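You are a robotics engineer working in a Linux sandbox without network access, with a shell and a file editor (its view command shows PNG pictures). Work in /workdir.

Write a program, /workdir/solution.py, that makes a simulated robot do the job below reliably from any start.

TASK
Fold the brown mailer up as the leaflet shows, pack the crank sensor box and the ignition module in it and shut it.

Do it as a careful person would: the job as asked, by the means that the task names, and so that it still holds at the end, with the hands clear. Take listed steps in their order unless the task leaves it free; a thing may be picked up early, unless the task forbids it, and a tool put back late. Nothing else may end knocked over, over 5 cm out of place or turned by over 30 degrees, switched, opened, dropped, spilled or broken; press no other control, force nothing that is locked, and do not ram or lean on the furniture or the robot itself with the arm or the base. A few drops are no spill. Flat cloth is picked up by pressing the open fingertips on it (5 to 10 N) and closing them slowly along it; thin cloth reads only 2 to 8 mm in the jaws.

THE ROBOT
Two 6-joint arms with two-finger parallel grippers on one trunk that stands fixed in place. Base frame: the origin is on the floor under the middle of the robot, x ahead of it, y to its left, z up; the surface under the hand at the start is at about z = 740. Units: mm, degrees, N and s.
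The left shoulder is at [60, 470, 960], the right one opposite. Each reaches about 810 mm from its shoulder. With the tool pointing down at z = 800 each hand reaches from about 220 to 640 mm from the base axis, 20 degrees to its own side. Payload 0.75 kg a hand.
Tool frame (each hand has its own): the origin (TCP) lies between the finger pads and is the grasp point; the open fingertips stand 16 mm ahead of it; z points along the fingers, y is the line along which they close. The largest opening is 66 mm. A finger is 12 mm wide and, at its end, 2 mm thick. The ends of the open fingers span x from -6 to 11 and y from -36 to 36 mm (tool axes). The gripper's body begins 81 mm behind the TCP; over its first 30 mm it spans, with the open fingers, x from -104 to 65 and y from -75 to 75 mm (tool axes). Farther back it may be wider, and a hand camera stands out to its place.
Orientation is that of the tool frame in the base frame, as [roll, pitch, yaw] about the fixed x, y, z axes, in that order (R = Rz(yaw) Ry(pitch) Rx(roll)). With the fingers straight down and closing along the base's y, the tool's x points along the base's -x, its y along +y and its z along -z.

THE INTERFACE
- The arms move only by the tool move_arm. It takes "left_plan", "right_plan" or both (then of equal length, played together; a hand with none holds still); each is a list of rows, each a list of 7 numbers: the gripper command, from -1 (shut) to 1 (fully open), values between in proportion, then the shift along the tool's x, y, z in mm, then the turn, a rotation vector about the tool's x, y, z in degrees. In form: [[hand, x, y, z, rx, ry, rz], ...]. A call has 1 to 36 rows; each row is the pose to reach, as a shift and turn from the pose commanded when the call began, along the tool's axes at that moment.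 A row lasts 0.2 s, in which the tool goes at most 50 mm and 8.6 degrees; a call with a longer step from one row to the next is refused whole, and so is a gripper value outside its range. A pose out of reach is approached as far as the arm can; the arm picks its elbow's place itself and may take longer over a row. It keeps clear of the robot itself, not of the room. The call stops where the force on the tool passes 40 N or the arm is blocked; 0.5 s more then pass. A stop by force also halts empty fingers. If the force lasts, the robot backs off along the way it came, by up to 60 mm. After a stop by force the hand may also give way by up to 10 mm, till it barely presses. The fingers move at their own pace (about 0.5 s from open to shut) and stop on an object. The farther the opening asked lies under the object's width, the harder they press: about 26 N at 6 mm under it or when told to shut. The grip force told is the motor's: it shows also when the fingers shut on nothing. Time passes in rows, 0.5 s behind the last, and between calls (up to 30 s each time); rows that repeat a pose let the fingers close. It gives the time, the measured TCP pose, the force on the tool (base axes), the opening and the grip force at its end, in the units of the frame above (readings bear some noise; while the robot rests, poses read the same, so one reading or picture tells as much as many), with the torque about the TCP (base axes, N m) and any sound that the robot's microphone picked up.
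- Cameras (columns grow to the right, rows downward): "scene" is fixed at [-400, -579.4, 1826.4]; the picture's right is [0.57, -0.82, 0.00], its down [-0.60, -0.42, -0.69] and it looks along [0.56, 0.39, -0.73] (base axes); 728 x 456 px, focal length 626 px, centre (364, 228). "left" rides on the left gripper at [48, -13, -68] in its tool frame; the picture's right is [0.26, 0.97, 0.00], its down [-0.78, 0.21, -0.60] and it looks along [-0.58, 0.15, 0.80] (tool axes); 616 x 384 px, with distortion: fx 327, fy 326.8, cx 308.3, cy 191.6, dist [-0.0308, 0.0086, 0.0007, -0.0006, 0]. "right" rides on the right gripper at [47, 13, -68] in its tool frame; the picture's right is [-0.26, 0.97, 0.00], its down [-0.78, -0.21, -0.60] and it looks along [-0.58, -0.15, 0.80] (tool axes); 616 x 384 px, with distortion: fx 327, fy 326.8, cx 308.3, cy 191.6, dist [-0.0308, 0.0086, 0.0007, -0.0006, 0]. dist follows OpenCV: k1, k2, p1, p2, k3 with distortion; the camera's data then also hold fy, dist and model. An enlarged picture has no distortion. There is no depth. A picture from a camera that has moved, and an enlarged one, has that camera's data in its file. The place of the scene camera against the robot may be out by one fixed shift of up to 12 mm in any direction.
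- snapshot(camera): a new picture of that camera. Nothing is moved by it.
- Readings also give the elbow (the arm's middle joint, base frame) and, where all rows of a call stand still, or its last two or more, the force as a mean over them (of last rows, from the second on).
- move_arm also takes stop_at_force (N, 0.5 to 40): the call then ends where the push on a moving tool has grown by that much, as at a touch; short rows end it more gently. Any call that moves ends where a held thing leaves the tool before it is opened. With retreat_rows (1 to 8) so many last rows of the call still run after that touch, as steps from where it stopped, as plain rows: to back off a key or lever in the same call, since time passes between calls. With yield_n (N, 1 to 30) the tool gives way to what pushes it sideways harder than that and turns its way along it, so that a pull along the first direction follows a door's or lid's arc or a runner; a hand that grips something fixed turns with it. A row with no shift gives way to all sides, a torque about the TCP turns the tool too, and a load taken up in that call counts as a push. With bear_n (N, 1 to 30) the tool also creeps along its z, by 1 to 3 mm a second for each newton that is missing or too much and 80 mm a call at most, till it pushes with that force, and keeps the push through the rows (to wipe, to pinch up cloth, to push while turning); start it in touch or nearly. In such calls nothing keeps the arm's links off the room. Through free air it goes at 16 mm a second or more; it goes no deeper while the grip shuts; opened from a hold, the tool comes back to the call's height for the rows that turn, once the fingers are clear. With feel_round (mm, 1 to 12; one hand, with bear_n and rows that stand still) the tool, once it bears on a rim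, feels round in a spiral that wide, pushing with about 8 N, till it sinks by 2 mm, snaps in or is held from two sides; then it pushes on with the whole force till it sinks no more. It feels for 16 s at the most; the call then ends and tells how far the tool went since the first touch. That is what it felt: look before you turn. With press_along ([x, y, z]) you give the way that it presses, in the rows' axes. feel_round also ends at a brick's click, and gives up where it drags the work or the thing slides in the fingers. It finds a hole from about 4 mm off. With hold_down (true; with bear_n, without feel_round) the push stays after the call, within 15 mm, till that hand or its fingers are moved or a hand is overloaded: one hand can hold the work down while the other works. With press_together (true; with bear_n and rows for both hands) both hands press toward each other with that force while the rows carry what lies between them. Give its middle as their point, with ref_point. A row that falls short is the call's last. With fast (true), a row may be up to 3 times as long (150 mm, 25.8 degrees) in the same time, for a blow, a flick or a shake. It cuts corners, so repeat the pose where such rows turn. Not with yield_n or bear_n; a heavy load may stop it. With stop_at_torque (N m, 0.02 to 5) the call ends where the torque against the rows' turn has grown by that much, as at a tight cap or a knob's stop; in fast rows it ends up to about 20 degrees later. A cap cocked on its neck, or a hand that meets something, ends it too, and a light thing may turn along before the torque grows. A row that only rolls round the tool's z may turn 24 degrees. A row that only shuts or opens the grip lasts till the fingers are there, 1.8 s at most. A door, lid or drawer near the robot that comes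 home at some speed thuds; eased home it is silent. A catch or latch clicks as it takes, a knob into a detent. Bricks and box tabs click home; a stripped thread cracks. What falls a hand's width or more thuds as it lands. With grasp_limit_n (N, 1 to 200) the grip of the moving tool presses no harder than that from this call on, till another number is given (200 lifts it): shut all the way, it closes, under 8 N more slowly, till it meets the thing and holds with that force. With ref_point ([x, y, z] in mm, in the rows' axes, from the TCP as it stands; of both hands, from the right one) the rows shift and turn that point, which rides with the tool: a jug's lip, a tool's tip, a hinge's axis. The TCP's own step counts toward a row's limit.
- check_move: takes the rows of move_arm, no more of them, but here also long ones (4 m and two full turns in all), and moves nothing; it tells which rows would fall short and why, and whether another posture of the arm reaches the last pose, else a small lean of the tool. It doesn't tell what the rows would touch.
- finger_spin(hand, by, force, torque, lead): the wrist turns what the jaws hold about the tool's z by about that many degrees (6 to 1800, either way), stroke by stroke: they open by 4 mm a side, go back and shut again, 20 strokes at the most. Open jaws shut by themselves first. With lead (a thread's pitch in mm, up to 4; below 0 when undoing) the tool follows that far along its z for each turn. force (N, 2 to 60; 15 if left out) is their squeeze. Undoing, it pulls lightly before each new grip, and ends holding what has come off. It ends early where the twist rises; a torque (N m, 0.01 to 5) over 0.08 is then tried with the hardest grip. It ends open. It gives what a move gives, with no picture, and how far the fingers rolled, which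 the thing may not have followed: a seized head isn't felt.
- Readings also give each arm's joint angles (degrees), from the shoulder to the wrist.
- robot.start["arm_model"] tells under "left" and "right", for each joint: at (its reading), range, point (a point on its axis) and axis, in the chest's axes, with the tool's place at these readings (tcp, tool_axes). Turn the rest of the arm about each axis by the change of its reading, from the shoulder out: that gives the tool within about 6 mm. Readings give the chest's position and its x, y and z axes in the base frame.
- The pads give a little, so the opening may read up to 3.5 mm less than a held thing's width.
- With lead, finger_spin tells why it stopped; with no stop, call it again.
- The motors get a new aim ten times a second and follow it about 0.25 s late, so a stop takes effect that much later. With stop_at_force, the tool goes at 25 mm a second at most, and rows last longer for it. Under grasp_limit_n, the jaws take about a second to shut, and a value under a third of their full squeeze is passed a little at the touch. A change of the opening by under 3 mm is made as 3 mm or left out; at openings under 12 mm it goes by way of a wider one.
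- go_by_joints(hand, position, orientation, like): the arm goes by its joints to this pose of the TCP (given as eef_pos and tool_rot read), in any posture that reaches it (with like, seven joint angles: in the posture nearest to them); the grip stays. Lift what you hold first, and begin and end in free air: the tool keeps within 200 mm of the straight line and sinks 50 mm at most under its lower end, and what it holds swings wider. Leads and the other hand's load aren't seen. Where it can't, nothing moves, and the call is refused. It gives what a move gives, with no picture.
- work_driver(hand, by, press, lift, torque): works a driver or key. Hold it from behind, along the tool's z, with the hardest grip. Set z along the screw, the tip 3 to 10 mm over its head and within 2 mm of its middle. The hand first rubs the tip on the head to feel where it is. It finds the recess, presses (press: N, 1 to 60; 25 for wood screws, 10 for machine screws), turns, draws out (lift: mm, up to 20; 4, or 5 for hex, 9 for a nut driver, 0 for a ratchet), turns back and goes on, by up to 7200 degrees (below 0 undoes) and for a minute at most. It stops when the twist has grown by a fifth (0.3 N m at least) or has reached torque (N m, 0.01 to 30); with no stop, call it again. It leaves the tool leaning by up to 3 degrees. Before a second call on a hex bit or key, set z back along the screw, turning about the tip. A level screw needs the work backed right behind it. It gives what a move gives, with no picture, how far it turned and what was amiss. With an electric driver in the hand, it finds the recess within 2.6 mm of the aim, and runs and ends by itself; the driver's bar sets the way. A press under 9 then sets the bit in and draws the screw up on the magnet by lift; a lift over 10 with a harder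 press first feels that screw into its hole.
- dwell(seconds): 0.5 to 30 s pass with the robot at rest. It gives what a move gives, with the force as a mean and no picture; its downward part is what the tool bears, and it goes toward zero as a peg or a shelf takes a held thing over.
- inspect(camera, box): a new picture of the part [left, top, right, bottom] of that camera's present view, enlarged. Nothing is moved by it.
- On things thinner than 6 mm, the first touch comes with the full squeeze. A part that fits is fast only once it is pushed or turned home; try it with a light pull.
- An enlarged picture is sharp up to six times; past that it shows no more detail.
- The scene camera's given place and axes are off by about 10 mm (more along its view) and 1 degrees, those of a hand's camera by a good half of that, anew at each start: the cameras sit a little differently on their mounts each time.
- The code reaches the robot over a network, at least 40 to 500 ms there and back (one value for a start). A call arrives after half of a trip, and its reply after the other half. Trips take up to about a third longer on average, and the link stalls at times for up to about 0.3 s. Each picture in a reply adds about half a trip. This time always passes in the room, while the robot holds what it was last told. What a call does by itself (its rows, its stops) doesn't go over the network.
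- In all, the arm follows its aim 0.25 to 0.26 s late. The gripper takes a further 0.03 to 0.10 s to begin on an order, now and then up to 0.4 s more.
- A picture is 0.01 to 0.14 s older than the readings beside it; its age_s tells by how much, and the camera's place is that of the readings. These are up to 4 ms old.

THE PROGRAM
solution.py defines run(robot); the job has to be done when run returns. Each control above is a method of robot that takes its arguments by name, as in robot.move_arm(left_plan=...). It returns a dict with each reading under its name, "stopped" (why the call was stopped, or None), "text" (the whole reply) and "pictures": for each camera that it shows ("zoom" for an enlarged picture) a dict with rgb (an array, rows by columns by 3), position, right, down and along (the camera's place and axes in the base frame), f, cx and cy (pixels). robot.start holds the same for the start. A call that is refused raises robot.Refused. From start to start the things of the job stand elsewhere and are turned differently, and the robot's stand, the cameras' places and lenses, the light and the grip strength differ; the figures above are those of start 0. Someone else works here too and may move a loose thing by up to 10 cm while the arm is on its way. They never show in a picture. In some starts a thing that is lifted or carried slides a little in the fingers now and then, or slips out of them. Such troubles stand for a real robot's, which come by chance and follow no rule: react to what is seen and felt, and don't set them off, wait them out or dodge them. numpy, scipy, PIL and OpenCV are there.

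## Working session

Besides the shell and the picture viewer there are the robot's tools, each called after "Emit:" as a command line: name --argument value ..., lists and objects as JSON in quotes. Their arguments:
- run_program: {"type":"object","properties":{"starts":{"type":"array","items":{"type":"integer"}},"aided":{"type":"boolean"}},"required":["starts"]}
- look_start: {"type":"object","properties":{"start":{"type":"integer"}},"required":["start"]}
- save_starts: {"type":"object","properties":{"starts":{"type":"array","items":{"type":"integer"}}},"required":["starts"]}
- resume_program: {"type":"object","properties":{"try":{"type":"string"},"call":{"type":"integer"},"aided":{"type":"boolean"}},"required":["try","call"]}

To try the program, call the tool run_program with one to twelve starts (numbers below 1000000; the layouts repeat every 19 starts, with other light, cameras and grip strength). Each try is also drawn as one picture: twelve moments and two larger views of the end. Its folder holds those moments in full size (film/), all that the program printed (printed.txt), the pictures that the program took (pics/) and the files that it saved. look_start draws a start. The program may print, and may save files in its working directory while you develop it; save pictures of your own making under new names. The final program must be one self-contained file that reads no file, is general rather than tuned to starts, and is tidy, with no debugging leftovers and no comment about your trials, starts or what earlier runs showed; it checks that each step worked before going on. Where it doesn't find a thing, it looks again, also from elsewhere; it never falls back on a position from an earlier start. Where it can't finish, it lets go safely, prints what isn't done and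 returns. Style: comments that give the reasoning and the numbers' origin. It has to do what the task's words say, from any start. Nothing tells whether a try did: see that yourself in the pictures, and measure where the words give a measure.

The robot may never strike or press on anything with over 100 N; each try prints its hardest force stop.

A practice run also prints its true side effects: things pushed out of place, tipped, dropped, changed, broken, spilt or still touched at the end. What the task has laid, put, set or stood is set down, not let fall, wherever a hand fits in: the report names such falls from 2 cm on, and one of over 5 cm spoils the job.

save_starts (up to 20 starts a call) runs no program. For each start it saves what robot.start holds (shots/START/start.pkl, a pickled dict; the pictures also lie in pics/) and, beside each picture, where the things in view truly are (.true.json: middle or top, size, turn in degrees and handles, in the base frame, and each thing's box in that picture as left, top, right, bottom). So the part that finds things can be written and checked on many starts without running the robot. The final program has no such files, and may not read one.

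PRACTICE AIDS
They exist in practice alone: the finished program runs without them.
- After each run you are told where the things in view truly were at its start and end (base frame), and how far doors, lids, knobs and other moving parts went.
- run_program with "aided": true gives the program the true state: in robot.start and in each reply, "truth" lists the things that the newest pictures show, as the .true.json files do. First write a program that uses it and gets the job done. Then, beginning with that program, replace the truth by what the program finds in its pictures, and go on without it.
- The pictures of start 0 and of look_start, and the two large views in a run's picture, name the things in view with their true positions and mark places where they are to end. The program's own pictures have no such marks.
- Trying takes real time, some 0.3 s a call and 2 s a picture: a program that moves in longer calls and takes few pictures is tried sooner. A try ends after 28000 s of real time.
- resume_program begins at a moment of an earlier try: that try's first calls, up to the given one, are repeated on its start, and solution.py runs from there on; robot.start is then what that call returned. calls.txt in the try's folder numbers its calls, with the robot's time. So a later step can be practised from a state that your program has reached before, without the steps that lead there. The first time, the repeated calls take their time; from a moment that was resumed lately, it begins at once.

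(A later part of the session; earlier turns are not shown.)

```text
truly, at the end (base frame, mm): brown mailer middle [412.0, 3.0, 741.0], turned -92.0 degrees; crank sensor box middle [414.0, -28.0, 752.0], turned 0.0 degrees; brown mailer inside top [416.0, 3.0, 743.0], turned -92.0 degrees; ignition module middle [412.0, 31.0, 751.0], turned -3.0 degrees; brown mailer left wall top middle [415.0, 93.0, 805.0], turned to 88.7 degrees (shut 90.0, open 0.0); brown mailer right wall top middle [410.0, -87.0, 805.0], turned to 89.0 degrees (shut 90.0, open 0.0); brown mailer right outer wall middle [410.0, -90.0, 773.0], turned to 89.6 degrees (shut 90.0, open 0.0); brown mailer left outer wall middle [415.0, 97.0, 773.0], turned to 89.6 degrees (shut 90.0, open 0.0); brown mailer left inner wall middle [415.0, 89.0, 774.0], turned to 90.7 degrees (shut 90.0, open 0.0); brown mailer right inner wall middle [410.0, -83.0, 774.0], turned to 90.3 degrees (shut 90.0, open 0.0); brown mailer left lid wing middle [416.0, 85.0, 779.0], turned to 89.4 degrees (shut 90.0, open 0.0); brown mailer right lid wing middle [411.0, -79.0, 779.0], turned to 90.3 degrees (shut 90.0, open 0.0); brown mailer right back ear middle [439.0, -88.0, 771.0], turned to 89.5 degrees (shut 90.0, open 0.0); brown mailer lid middle [413.0, 3.0, 802.0], turned to 91.5 degrees (shut 90.0, open 0.0); brown mailer tuck flap middle [361.0, 4.0, 772.0], turned to 88.1 degrees (shut 90.0, open 0.0); brown mailer front wall middle [358.0, 5.0, 773.0], turned to 89.3 degrees (shut 90.0, open 0.0)
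truly, parts that move: brown mailer left outer wall turns from 90 (shut) to 0 (open) degrees: -0 at the start, -0.5 to 90.4 on the way, 89.6 at the end; brown mailer left wall top turns from 90 (shut) to 0 (open) degrees: 0 at the start, -0.3 to 98.3 on the way, 88.7 at the end; brown mailer right inner wall turns from 90 (shut) to 0 (open) degrees: 0 at the start, -0.1 to 110.9 on the way, 90.3 at the end; brown mailer left inner wall turns from 90 (shut) to 0 (open) degrees: 0 at the start, 0 to 111 on the way, 90.7 at the end; brown mailer left back ear turns from 90 (shut) to 0 (open) degrees: 0 at the start, -39.1 to 157.8 on the way, 89.5 at the end; brown mailer left front ear turns from 90 (shut) to 0 (open) degrees: -0 at the start, -25 to 153.5 on the way, 89.5 at the end; brown mailer right wall top turns from 90 (shut) to 0 (open) degrees: 0 at the start, -0.2 to 99.1 on the way, 89 at the end; brown mailer back wall turns from 90 (shut) to 0 (open) degrees: -0 at the start, -0 to 150.8 on the way, 91 at the end
The mailer is folded, packed and shut.

start 321: the program ran to its end; ended at 1286 s after 649 calls; force stops 0; side effects: none; picture: runs/079_start321/film.png
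truly, at the start (base frame, mm): brown mailer middle [358.0, 65.0, 741.0], turned -62.0 degrees; crank sensor box middle [338.0, -290.0, 749.0], turned 120.0 degrees; brown mailer inside top [361.0, 67.0, 743.0], turned -62.0 degrees; ignition module middle [547.0, 296.0, 748.0], turned 16.0 degrees; brown mailer right front ear middle [337.0, -75.0, 741.0], turned to -0.0 degrees (shut 90.0, open 0.0); brown mailer right wall top middle [433.0, -76.0, 741.0], turned to 0.0 degrees (shut 90.0, open 0.0); brown mailer right inner wall middle [449.0, -107.0, 741.0], turned to 0.0 degrees (shut 90.0, open 0.0); brown mailer right outer wall middle [416.0, -46.0, 741.0], turned to -0.0 degrees (shut 90.0, open 0.0); brown mailer front wall middle [282.0, 24.0, 741.0], turned to 0.0 degrees (shut 90.0, open 0.0); brown mailer right back ear middle [485.0, 4.0, 741.0], turned to 0.0 degrees (shut 90.0, open 0.0); brown mailer back wall middle [433.0, 105.0, 741.0], turned to -0.0 degrees (shut 90.0, open 0.0); brown mailer left front ear middle [230.0, 125.0, 741.0], turned to -0.0 degrees (shut 90.0, open 0.0); brown mailer right lid wing middle [557.0, 52.0, 741.0], turned to 0.0 degrees (shut 90.0, open 0.0); brown mailer left outer wall middle [299.0, 175.0, 741.0], turned to -0.0 degrees (shut 90.0, open 0.0); brown mailer lid middle [507.0, 144.0, 741.0], turned to -0.0 degrees (shut 90.0, open 0.0)
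truly, at the end (base frame, mm): brown mailer middle [416.0, 4.0, 741.0], turned -93.0 degrees; crank sensor box middle [419.0, -26.0, 752.0], turned -2.0 degrees; brown mailer inside top [420.0, 4.0, 743.0], turned -93.0 degrees; ignition module middle [418.0, 38.0, 751.0], turned -2.0 degrees; brown mailer right wall top middle [411.0, -86.0, 805.0], turned to 89.6 degrees (shut 90.0, open 0.0); brown mailer left wall top middle [422.0, 94.0, 804.0], turned to 93.5 degrees (shut 90.0, open 0.0); brown mailer right outer wall middle [411.0, -89.0, 773.0], turned to 89.6 degrees (shut 90.0, open 0.0); brown mailer left outer wall middle [422.0, 98.0, 773.0], turned to 89.6 degrees (shut 90.0, open 0.0); brown mailer right inner wall middle [411.0, -82.0, 774.0], turned to 89.8 degrees (shut 90.0, open 0.0); brown mailer right lid wing middle [413.0, -77.0, 779.0], turned to 91.2 degrees (shut 90.0, open 0.0); brown mailer right back ear middle [441.0, -87.0, 771.0], turned to 89.5 degrees (shut 90.0, open 0.0); brown mailer left inner wall middle [421.0, 91.0, 773.0], turned to 85.9 degrees (shut 90.0, open 0.0); brown mailer left lid wing middle [422.0, 86.0, 779.0], turned to 90.6 degrees (shut 90.0, open 0.0); brown mailer lid middle [417.0, 4.0, 802.0], turned to 91.5 degrees (shut 90.0, open 0.0); brown mailer tuck flap middle [365.0, 7.0, 772.0], turned to 88.1 degrees (shut 90.0, open 0.0); brown mailer front wall middle [362.0, 8.0, 773.0], turned to 89.4 degrees (shut 90.0, open 0.0)
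truly, parts that move: brown mailer right front ear turns from 90 (shut) to 0 (open) degrees: -0 at the start, -28.4 to 160.5 on the way, 89.5 at the end; brown mailer right wall top turns from 90 (shut) to 0 (open) degrees: 0 at the start, -0.2 to 98.1 on the way, 89.6 at the end; brown mailer right inner wall turns from 90 (shut) to 0 (open) degrees: 0 at the start, 0 to 103.9 on the way, 89.8 at the end; brown mailer right outer wall turns from 90 (shut) to 0 (open) degrees: -0 at the start, -0.2 to 90.5 on the way, 89.6 at the end; brown mailer front wall turns from 90 (shut) to 0 (open) degrees: 0 at the start, 0 to 149 on the way, 89.4 at the end; brown mailer right back ear turns from 90 (shut) to 0 (open) degrees: 0 at the start, -32 to 155.6 on the way, 89.5 at the end; brown mailer back wall turns from 90 (shut) to 0 (open) degrees: -0 at the start, -0 to 149.2 on the way, 91 at the end; brown mailer left front ear turns from 90 (shut) to 0 (open) degrees: -0 at the start, -28.4 to 159.8 on the way, 89.5 at the end
Trying again: the crank sensor box is not in the hand
The mailer is folded, packed and shut.
```

```bash
cd /workdir && md5sum solution.py dev/sol_078_final.py && ls runs | grep 079 && ls runs/079_start317/pics | wc -l && ls runs/079_start317/pics | head -8 && cat build.py && ls src dev | head -150
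```

```text
fb8cb9f9d3f3a976d46ba38a7c1086c1  solution.py
fb8cb9f9d3f3a976d46ba38a7c1086c1  dev/sol_078_final.py
079_start310
079_start311
079_start312
079_start313
079_start314
079_start315
079_start316
079_start317
079_start318
079_start319
079_start320
079_start321
174
000_left.json
000_left.png
000_right.json
000_right.png
000_scene.json
000_scene.png
004_left.json
004_left.png
import sys,glob,re
src=''.join(open(f).read() for f in sorted(glob.glob('/workdir/src/*.py')))
args=dict(a.split('=') if '=' in a else (a,1) for a in sys.argv[1:])
if 'final' in args:
    src=''.join(l for l in src.splitlines(True) if '#DEV' not in l); assert 'dev_' not in src
else:
    r=args.get('resume'); r=r and (r.split(':')[0],int(r.split(':')[1]))
    src+=f"\nRESUME={r!r}\nSTOP_AT={args.get('stop')!r}\nTRUTH={args.get('truth','')!r}\n"+open('/workdir/dev/hooks.py').read()
    if 'extra' in args: src+=open('/workdir/dev/'+args['extra']+'.py').read()
open(args.get('out','/workdir/solution.py'),'w').write(src)
dev:
a2.py
a3.py
a4.py
a5.py
again.sh
clear.py
ctl.py
curl_stats.py
design.py
dry.py
dry2.py
e1.py
e10.py
e11.py
e12.py
e13.py
e14.py
e15.py
e16.py
e17.py
e18.py
e19.py
e2.py
e20.py
e21.py
e22.py
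e23.py
e24.py
e25.py
e3.py
e4.py
e5.py
e6.py
e7.py
e8.py
e9.py
ed.py
env.py
flat.py
hooks.py
kin.py
lib0.py
load.py
model.py
mv.py
mv2.py
ops.py
reach.py
rect.py
roll_stats.py
slide_stats.py
slip_stats.py
sol_050.py
sol_069_final.py
sol_078_final.py
src_053
src_054
src_056
src_056b
src_057
src_060
src_062
src_065
src_068
src_069
src_077
src_078
t_all.py
t_cal.py
t_cal2.py
t_cal3.py
tr.py
wing_lid.py
x_199.py
x_curl.py
x_draw.py
x_drop.py
x_grip.py
x_probe.py

src:
a_base.py
b_rig.py
c_mailer.py
d_vision.py
e_survey.py
f_steps.py
g_items.py
h_run.py
```

```bash
cd /workdir && sed -n 360,398p solution.py; echo ......; sed -n 700,1150p solution.py
```

```text
    def go(self, plans, step=25, turn=6, hold=0, **options):
        """Move one hand or both through lists of poses, by at most `step` and `turn` a row."""
        paths = {arm: [arm.goal] for arm in plans}
        corners = {arm: [] for arm in plans}
        for poses in zip(*plans.values()):
            for arm, pose in zip(plans, poses):
                given = self.mailer.to_base(pose)
                corners[arm].append(Pose(*(old if new is None else new for new, old in zip(given, paths[arm][-1]))))
            count = max(steps_between(paths[arm][-1], corners[arm][-1], step, turn) for arm in plans)
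            for arm, path in paths.items():
                path += [blend(path[-1], corners[arm][-1], (i + 1) / count) for i in range(count)]
        for arm, path in paths.items():
            q = arm.q
            for pose in path[1:]:
                q = arm.joints_for(pose, q)
                if q is None:
                    raise Blocked(f"the {arm.name} hand cannot reach")
        self.follow({arm: path[1:] + path[-1:] * hold for arm, path in paths.items()}, options)

    def follow(self, paths, options):
        arms = list(paths)
        ahead = list(zip(*paths.values()))
        while ahead:
            rows, ends = {arm: [] for arm in arms}, []
            for poses in ahead:
                targets = {arm: arm.command_for(pose) for arm, pose in zip(arms, poses)}
                starts = {arm: (rows[arm] or [arm.command])[-1] for arm in arms}
                count = max(steps_between(starts[arm], targets[arm], ROW_STEP, ROW_TURN) for arm in arms)
                for arm in arms:
                    rows[arm] += [blend(starts[arm], targets[arm], (i + 1) / count) for i in range(count)]
                ends.append(len(rows[arms[0]]))
                if ends[-1] > MAX_ROWS - 6 or any(norm(to_rotvec(arm.command.rot.T @ targets[arm].rot)) > 150
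                                                  for arm in arms):
                    break
            plans = {}
            for arm in arms:
                tcp, rot = arm.command[:2]
                plans[arm.name + "_plan"] = [
......
                     & (light[:, :-12] > 90) & (light[:, 12:] > 45))
        drop = light[:, 4:-8] - light[:, 8:-4]
        offsets, strength = strongest(drop, steps[6:-6], card_ends)
        good = strength > 8
        if good.sum() < 40:
            return None
        seen = (pixels + offsets[:, None] * across)[good]

        def miss(change):
            moved = camera[0] + change[:3], from_rotvec(change[3:]) @ camera[1]
            return ((view.project(moved, points[good]) - seen) * across[good]).sum(1)

        for _ in range(4):
            drift = np.r_[camera[0] - first[0], to_rotvec(camera[1] @ first[1].T)]
            spread = vec(15, 15, 15, 5, 5, 5) / (3 if reach > 5 else 1)
            change, weights, misses = robust_step(miss, drift, spread, max(0.5, reach / 5))
            camera = camera[0] + change[:3], from_rotvec(change[3:]) @ camera[1]
    if np.sum(np.abs(misses) < 1) < max(40, 0.7 * len(misses)):
        return None
    # Neighbouring edge points err alike, and the gears have play: trust the fit less than its points suggest.
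    doubt = 20 * np.linalg.inv(weights) + np.diag(vec(0.5, 0.5, 0.5, 0.1, 0.1, 0.1) ** 2)
    return camera, np.linalg.cholesky(np.linalg.inv(doubt)).T


def strongest(response, steps, allowed=True):
    """Along each row: the place of the strongest allowed response, near ones preferred, and its strength."""
    rows, allowed = np.arange(len(response)), np.broadcast_to(allowed, response.shape)
    peak = np.argmax(response * allowed * (1 - 0.3 * np.abs(steps) / steps[-1]), 1)
    inner = np.clip(peak, 1, len(steps) - 2)
    before, at, after = (response[rows, inner + k] for k in (-1, 0, 1))
    between = np.clip(0.5 * (before - after) / np.minimum(before - 2 * at + after, -1e-6), -1, 1)
    return steps[peak] + between * (steps[1] - steps[0]), at * allowed[rows, peak] * (peak == inner)


def robust_step(miss, drift, spread, noise):
    """One Gauss-Newton step that plays down outliers. The unknowns stand `drift` off their expected values,
    which are good to `spread`. Gives the step, the unknowns' weight matrix and the misses."""
    misses = miss(np.zeros(len(drift)))
    slopes = np.column_stack([(miss(0.01 * unit) - misses) / 0.01 for unit in np.eye(len(drift))])
    trust = 1 / (noise ** 2 + misses ** 2)
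    weights = slopes.T @ (slopes * trust[:, None]) + np.diag(spread ** -2.0)
    return -np.linalg.solve(weights, slopes.T @ (trust * misses) + drift / spread ** 2), weights, misses


def adjust(rig, sightings, touches):
    """Find both arms' errors and the blank's place from sightings of it and from the joint angles at which
    fingertips touched it. Gives the worst disagreement of a sighting, in standard deviations."""
    expected = np.repeat(vec(3, 3, 5, 0.8), 3)  # sizes of the errors, from the robot's description

    def misses(unknown):
        errors = {1: unknown[3:15], -1: unknown[15:]}
        back, result = rz(-unknown[2]), [errors[side] / expected for side in SIDES]
        for view, (seen, weights) in sightings:
            position, axes = view.camera(errors[view.arm.side])
            result.append(weights @ np.r_[back @ (position - vec(*unknown[:2], TABLE)) - seen[0],
                                          to_rotvec(back @ axes @ seen[1].T)])
        for side, q in touches:
            tcp, rot = chain(side, q + errors[side][:6])[:2]
            result.append([((tcp + rot @ TIP)[2] - TABLE - PRESSED_CARD) / 0.3])
        return np.concatenate(result)

    fit = least_squares(misses, np.r_[rig.mailer.place, rig.left.errors, rig.right.errors], method="lm")
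    rig.mailer.place, rig.left.errors, rig.right.errors = np.split(fit.x, (3, 15))
    return norm(fit.fun[24:24 + 6 * len(sightings)].reshape(-1, 6), axis=1).max()


# ------------------------------------------------------------------------------------- calibration

SIGHT = vec(-0.33, 0, 0.94)  # tool axes: through the jaws, in the part of the picture that they leave free
# Heading, pitch, spin and distance of the left hand's views; the right hand's are mirrored. They were picked
# so that together they pin down all six joint offsets.
CALIBRATION_VIEWS = ((-90, 90, 0, 380), (-10, 60, 0, 320), (10, 50, 90, 300), (-20, 50, -150, 320),
                     (-110, 60, 30, 240), (-110, 60, -60, 280), (-100, 30, -150, 300), (-110, 30, 150, 260))


def stand_aside(arm):
    arm.jump(arm.rig.mailer.to_local(Pose(vec(300, arm.side * 430, TABLE + 250), aim(0, 90))))


def viewpoint(arm, target, heading, pitch, spin, distance):
    """The pose from which the camera sees a point of the base frame."""
    rot = aim(arm.side * heading, pitch, arm.side * spin)
    return arm.rig.mailer.to_local(Pose(target + rot @ (TIP - arm.mount[0] - distance * SIGHT), rot))


def sight_blank(view, reach, yaws):
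    """The flat blank's rough place in this view, and the fine fit; None if it is not there."""
    mailer = view.arm.rig.mailer
    place, share = spot_blank(view, mailer.place, reach, yaws)
    fit = fit_blank(view, place) if share > 0.25 else None
    return fit and (place, fit)


def touch_blank(arm):
    """The joint angles at which the fingertips stand on the card: pictures leave the height least certain."""
    spot = drag_way(arm, ZERO, 0)[0]
    bear_down(arm, 12, spot.moved(70 * UP)._replace(gap=0), spot)
    q = arm.read_joints()
    arm.go(Pose(push=ZERO), spot.moved(70 * UP)._replace(gap=OPEN))
    return q


def calibrate(rig):
    """The readings are off by several degrees, which is some 20 mm at the fingertips. The blank, with its
    known outline, serves as a calibration plate for both arms at once."""
    mailer = rig.mailer
    mailer.place = vec(320, 0, 0)  # the middle of the space that both arms reach
    for arm in rig.arms.values():
        stand_aside(arm)
    for arm in rig.arms.values():
        arm.jump(viewpoint(arm, mailer.origin + vec(30, arm.side * 150, 0), *CALIBRATION_VIEWS[0]))
        balance_white(arm)
        stand_aside(arm)
    for _ in range(TRIES):
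        sightings, touches = [], []
        for arm in rig.arms.values():
            for angles in CALIBRATION_VIEWS:
                pose = viewpoint(arm, mailer.origin + vec(30, arm.side * 30, 0), *angles)
                if not arm.reaches(pose):
                    continue
                arm.jump(pose)
                view = arm.look()
                search = (60, mailer.place[2] + np.arange(-9, 10, 3)) if sightings else (240, np.arange(-60, 61, 3))
                found = sight_blank(view, *search)
                if found:
                    if not sightings:
                        mailer.place = found[0]
                    sightings.append((view, found[1]))
                    adjust(rig, sightings, touches)
            if sum(view.arm is arm for view, _ in sightings) >= len(CALIBRATION_VIEWS) - 2:
                touches.append((arm.side, touch_blank(arm)))
            stand_aside(arm)
        if len(touches) == 2 and adjust(rig, sightings, touches) < 8:  # else the blank was moved meanwhile
            rig.room = mailer.outline()[:, 0].max()
            return
    raise Failed("the flat blank could not be measured")


# ------------------------------------------------------------------------------ following the folds
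# The hinged model is fitted to the edges in a picture. Its state is the place, then each panel's angle.

def panel_frames(state):
    """For each panel, the rotation and shift that take its flat points into the base frame."""
    frames = {"floor": (rz(state[2]), vec(*state[:2], TABLE + CARD / 2))}
    for (name, panel), angle in zip(PANELS.items(), state[3:]):
        if panel.parent:
            rot, shift = frames[panel.parent]
            fold = from_rotvec(vec(panel.out[1], -panel.out[0], 0) * angle)
            frames[name] = rot @ fold, shift + rot @ (panel.hinge - fold @ panel.hinge)
    return map(np.array, zip(*frames.values()))


def edge_points(state):
    rots, shifts = panel_frames(state)
    return np.einsum("nij,nj->ni", rots[EDGES.panels], EDGES.points) + shifts[EDGES.panels]


def first_hit(state, eye, points):
    """How far behind each point the ray from the eye through it first meets a panel."""
    rots, shifts = panel_frames(state)
    ranges = norm(points - eye, axis=1)
    starts = np.einsum("pji,pj->pi", rots, eye - shifts)[:, None]
    rays = (points - eye) / ranges[:, None] @ rots
    far = -starts[..., 2] / np.where(np.abs(rays[..., 2]) < 1e-6, 1e-6, rays[..., 2])
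    hit = panel_at(starts[..., :2] + far[..., None] * rays[..., :2]) == np.arange(len(PANELS))[:, None]
    return np.where(hit & (far > 0), far, np.inf).min(0) - ranges


class Contours:
    """The samples of the panels' edges that face a camera and stand out against something farther away."""

    def __init__(self, view, state):
        self.view, camera = view, view.camera()
        points, rots = edge_points(state), next(panel_frames(state))[EDGES.panels]
        out, face, rays = np.einsum("nij,nj->ni", rots, EDGES.normals), rots[..., 2], points - camera[0]
        along = np.cross(out, face)
        aside = np.cross(along, rays)
        aside *= (np.sign((aside * out).sum(1)) / (norm(aside, axis=1) + 1e-9))[:, None]
        behind = first_hit(state, camera[0], points + 3.5 * aside)
        keep = ((first_hit(state, camera[0], points - 2 * aside) > -8) & (behind > 10) & (rays @ camera[1][:, 2] > 30)
                & ((EDGES.creases < 0) | (np.abs(state[3:][EDGES.creases]) > 45)))
        self.indices, self.points, self.aside = np.flatnonzero(keep), points[keep], aside[keep]
        self.on_card = np.isfinite(behind[keep])
        self.pixels, self.across = view.edge_normals(camera, self.points, along[keep], self.aside)
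        # The card's two faces end this many pixels off its middle plane; a cut that is turned away shows one.
        ends = view.project(camera, self.points + CARD / 2 * face[keep])
        self.outer = np.abs(((ends - self.pixels) * self.across).sum(1))
        self.inner = self.outer * np.sign((out * rays).sum(1))[keep]

    def evidence(self, steps):
        """How much the picture looks like an edge of card at `steps` pixels across each sample, from 0 to 1;
        -0.5 where the card is missing, and NaN where an arm hides it."""
        view = self.view

        def at(offsets):
            return self.pixels[:, None] + (steps + offsets[:, None])[..., None] * self.across[:, None]

        def contrast(offsets):
            before, after = at(offsets - 0.8), at(offsets + 0.8)
            shade, tan = (sample(image, before) - sample(image, after) for image in (view.shade, view.tan))
            return np.hypot(shade, 2 * tan)

        strength = (contrast(self.inner) + contrast(self.outer)) / 2
        inside, outside = sample(view.card, at(self.inner - 2.2)), sample(view.card, at(self.outer + 2.2))
        likeness = strength / (strength + 0.15) * np.where((outside > 0) == self.on_card[:, None], 1, 0.6)
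        return np.where((inside == 0) | (outside == 0), np.nan, np.where(inside > 0, likeness, -0.5))


def agreement(view, state, slack=1):
    """What the samples in sight say for a state, with edges allowed `slack` pixels off, and their number."""
    evidence = Contours(view, state).evidence(np.arange(-slack, slack + 0.1))
    clear = ~np.isnan(evidence).all(1)
    return (np.nanmax(evidence[clear], 1) - 0.35).sum(), clear.sum()


def scan_place(view, state, reach, turn):
    """The state with the place that best has card just inside its silhouette and none just outside."""
    edges = Contours(view, state)
    probes = np.vstack([edges.points - 5 * edges.aside, (edges.points + 5 * edges.aside)[~edges.on_card]])[::2]
    signs = np.r_[np.ones(len(edges.points)), -np.ones((~edges.on_card).sum())][::2]
    middle, offsets = vec(*state[:2], 0), np.arange(-reach, reach + 1, 6)
    shifts = np.array([(x, y, 0) for x in offsets for y in offsets])
    best = (-np.inf,)
    for yaw in np.arange(-turn, turn + 1, 4):
        turned = middle + (probes - middle) @ rz(yaw).T
        scores = sample(view.card, view.project(view.camera(), turned + shifts[:, None])) @ signs
        best = max(best, (scores.max(), *shifts[scores.argmax(), :2], yaw))
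    return np.r_[state[:3] + best[1:], state[3:]]


def scan_angle(view, state, index, angles):
    options = [np.r_[state[:index], angle, state[index + 1:]] for angle in angles]
    return max(options, key=lambda option: agreement(view, option, 2)[0] - 0.02 * abs(option[index] - state[index]))


def refine(view, state, spread):
    """Pull the model onto the edges near it; `spread` tells how far each number of the state may be off."""
    camera, first = view.camera(), state
    for reach in (6, 4, 2.5, 2):  # pixels searched across the edge
        edges, steps = Contours(view, state), np.arange(-reach, reach + 0.1, 0.5)
        offsets, strength = strongest(np.nan_to_num(edges.evidence(steps)), steps)
        good = strength > 0.4
        across = edges.across[good]
        seen = edges.pixels[good] + offsets[good, None] * across

        def miss(change):
            return ((view.project(camera, edge_points(state + change)[edges.indices[good]]) - seen) * across).sum(1)

        for _ in range(2):
            state = state + robust_step(miss, state - first, spread, max(0.8, reach / 3))[0]
    return state


def fit_mailer(view, hoped):
    """The state that the picture shows, and how well it does so. `hoped` gives the angles of the panels
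    that were worked on if all went well; the others have stayed nearly as they were."""
    mailer = view.arm.rig.mailer
    hoped = {name: angle for name, angle in hoped.items() if name not in mailer.locked}
    before, after = mailer.state(), mailer.state(hoped)
    loose = [3 + list(PANELS).index(name) for name in hoped]
    still = [abs(angle) < 0.1 or name in mailer.locked for name, angle in mailer.angles.items()]  # untouched, or held
    spread = np.r_[6, 6, 2, np.where(still, 0.01, 2)]
    is_loose = np.isin(np.arange(len(before)), loose)

    def fit_from(state):
        state = refine(view, state, np.where(is_loose, 0.01, spread))
        for index in loose:
            low, high = sorted((before[index], after[index]))
            state = scan_angle(view, state, index, np.arange(low - 16, high + 17, 4))
        state = refine(view, state, np.where(is_loose, 5, spread))
        return *agreement(view, state), state

    starts = [after, before] if hoped else [before]
    best = max(map(fit_from, starts), key=lambda fit: fit[0])
    if best[0] < 0.17 * (best[1] + 25):  # poor: it may have been moved, by up to 10 cm
        best = max(best, *(fit_from(scan_place(view, state, 114, 32)) for state in starts), key=lambda fit: fit[0])
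    return best[2], best[0] / (best[1] + 25)


def lookout(arm, heading=-90, height=210):
    """Where a free hand waits: clear of the lid and the other hand, with the mailer in view between its fingers."""
    angles = arm.rig.mailer.angles
    pitch = 76 if angles["inner", arm.side] > 60 else 84
    if angles["back"] < 20 and arm.side < 0:  # else a finger hides the right wing, which serves as a handle
        pitch = 72
    if angles["lid"] > 75:  # only a low view tells a lid that is home from one that is nearly so
        pitch, height = 44, height - 105
    return Pose(vec(-10, arm.side * 215, height), aim(heading * arm.side, pitch))


def survey(arm, hoped=()):
    """Measure the mailer's place and angles, and tell how far its corners have moved."""
    mailer = arm.rig.mailer
    before = mailer.place
    for heading, height in ((-90, 210), (-90, 270), (-70, 230), (-105, 250)):
        pose = lookout(arm, heading, height)
        if not arm.reaches(pose):
            continue
        arm.jump(pose)
        if arm.gap < OPEN - 3:
            arm.grip(OPEN, hold=1)
        view = arm.look()
        state, quality = fit_mailer(view, dict(hoped))
        if quality > 0.1:  # true fits reach 0.2 to 0.3, false ones stay near 0
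            aimed, mailer.place, mailer.angles = mailer.place, state[:3], dict(zip(PANELS, state[3:]))
            if mailer.distance(aimed) < 25:  # else look once more, from the proper place
                return mailer.distance(before)
    raise Failed("the mailer could not be made out")


# ------------------------------------------------------------------------------------ holding down
# The card weighs next to nothing, so each fold needs the other hand to bear on it. Each hold comes
# from a side that keeps the gripper's body out of the way of the panel being folded. The pushes stay
# well below the 40 N at which the robot stops, because friction in the joints adds to the reading.

BACKING_Y = 40  # how near its middle the left hand can get behind the box


def bear_down(arm, force, *way):
    """Go the given way to a pose that touches the card, and push down there."""
    touch = way[-1]
    arm.jump(way[0])
    arm.go(*way[:-1], touch.moved(11 * UP))
    arm.settle()
    arm.go(touch.moved(2 * UP), Pose(push=-force / 2 * UP), Pose(push=-force * UP), step=5)


def hold_lid(arm):
    rot = aim(-55, 50)
    bear_down(arm, 28, Pose(vec(150, 60, 120), rot, OPEN), Pose(vec(175, 30, CARD), rot))


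def hold_front_wall(arm):
    rot = aim(-90, 90, 90)
    bear_down(arm, 13, Pose(vec(-70, 0, 100), rot, OPEN), Pose(vec(-86, 0, 40)), Pose(vec(-88, 0, CARD)))


def hold_floor_edge(arm):
    bear_down(arm, 22, Pose(vec(-32, 100, 90), aim(-90, 43), 30), Pose(vec(-32, 76, CARD)))


def hold_side_panel(arm):
    side = arm.side
    bear_down(arm, 28, Pose(vec(0, side * 175, 90), aim(-90 * side, 50), OPEN), Pose(vec(0, side * 152, CARD)))


def hold_floor(arm):
    """Between the standing walls, leaning away from the lid and from the other hand."""
    rot = rx(-6 * arm.side) @ aim(0, 80, 180)
    touch = Pose(vec(-4, arm.side * 38, CARD), rot, 0)
    bear_down(arm, 22, Pose(vec(-60, arm.side * 190, 130), rot, 0), touch.moved(-110 * rot[:, 2]),
              touch.moved(-60 * rot[:, 2]), touch)


def hold_near_wall(arm):
    side = arm.side
    bear_down(arm, 20, Pose(vec(-15, side * 120, 130), aim(-90 * side, 55), 30), Pose(vec(-15, side * 90, 67)))


def hold_far_wall(arm):
    """Right under the wing that the other hand folds: held anywhere else, the box turns or tips. The
    fingertips' end edges lie across the narrow top of the wall."""
    far = -arm.side
    bear_down(arm, 22, Pose(vec(-70, -far * 100, 140), aim(30 * far, 48, 90 * far), 0), Pose(vec(-40, far * 80, 100)),
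              Pose(vec(-12, far * 91, 66)))


def back_up(arm):
    """Shut fingers stand behind the back wall, since curling the tuck flap pushes the box away."""
    arm.jump(Pose(vec(75, 190, 110), aim(-112, 42, -90)))
    arm.go(Pose(gap=0), Pose(vec(74, 130, 55)), Pose(vec(70, BACKING_Y, 50)))
    arm.settle()
    arm.go(Pose(vec(60, BACKING_Y, 50)), step=4)


def take_hold(arm, hold):
    let_go(arm)
    arm.hold = hold
    hold(arm)


def let_go(arm):
    if arm.hold:
        arm.hold = None
        arm.go(Pose(push=ZERO))
        arm.retrace()
        arm.jump(lookout(arm))


def drag_way(arm, shift, turn):
    """The way of upright fingers that stand on a flat part of the blank while it is shifted and turned."""
    mailer = arm.rig.mailer
    for x, y in ((0, 193), (0, 140), (84, 108), (170, 100), (84, 20)):
        spot, rot = vec(x, arm.side * y, CARD), mailer.axes.T @ aim(0, 90)
        way = [Pose(share * shift + rz(share * turn) @ spot, rz(share * turn) @ rot) for share in (0, 0.5, 1)]
        # Nearer than x = 265, the gripper's camera would meet the robot's stand.
        if all(arm.reaches(pose.moved(70 * UP)) and arm.reaches(pose) and mailer.to_base(pose).tip[0] > 265
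               for pose in way):
            return way
    raise Failed("the blank lies out of reach")


def slide_mailer(rig, place):
    """Drag the blank to a place with both hands."""
    change = place - rig.mailer.place
    ways = {arm: drag_way(arm, rig.mailer.axes.T @ vec(*change[:2], 0), change[2]) for arm in rig.arms.values()}
    for arm, poses in ways.items():
        arm.jump(poses[0].moved(70 * UP))
    rig.go({arm: [poses[0].moved(9 * UP)._replace(gap=40)] for arm, poses in ways.items()})
    rig.go({arm: [poses[0], Pose(push=-12 * UP), Pose()] for arm, poses in ways.items()}, step=5)
    rig.go({arm: poses[1:] for arm, poses in ways.items()}, step=12, turn=3)
    for _ in range(3):  # the table's friction holds the soft arms back: lead them by what is missing
        lags = {arm: (poses[-1].tip - arm.actual.tip) * vec(1, 1, 0) for arm, poses in ways.items()}
        if max(map(norm, lags.values())) < 3:
            break
        rig.go({arm: [arm.aimed.moved(lag)] for arm, lag in lags.items()}, step=12)
    stands = {arm: Pose(vec(*arm.actual.tip[:2], CARD)) for arm in ways}
    rig.go({arm: [pose, Pose(push=ZERO), pose.moved(70 * UP)] for arm, pose in stands.items()})
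    rig.mailer.place = place
    for arm in ways:
        arm.jump(lookout(arm))


# ----------------------------------------------------------------------------- front and back wall

def slant(out, angle):
    """The direction in which a panel runs from its crease when it is raised by `angle`."""
    s, c = sin_cos(angle)
    return c * out + s * UP


def arc(hinge, out, radius, angle, behind):
    """The point `behind` a raised panel's middle plane, at `radius` from its crease."""
    return hinge + radius * slant(out, angle) + behind * slant(out, angle - 90)


def catch_edge(arm, edge, out, rot):
    """No finger fits under flat card. So the outer fingertip slides along the table against the card's edge,
    and pushes hard enough for friction to carry the edge up."""
    def at(beyond, z):
        return finger_at(edge + beyond * out + z * UP, rot, OPEN, out)

    arm.jump(at(9, 80))
    arm.go(at(9, 9))
    arm.settle()
    arm.go(at(5, 0.5), Pose(push=-7 * UP), at(-2, 0.5), *(Pose(push=-10 * out - down * UP) for down in (7, 7, 5, 2)),
           step=3)


def wedge(y, z, pitch=30):
    """The lower finger as a wedge, in line with the right wing."""
```

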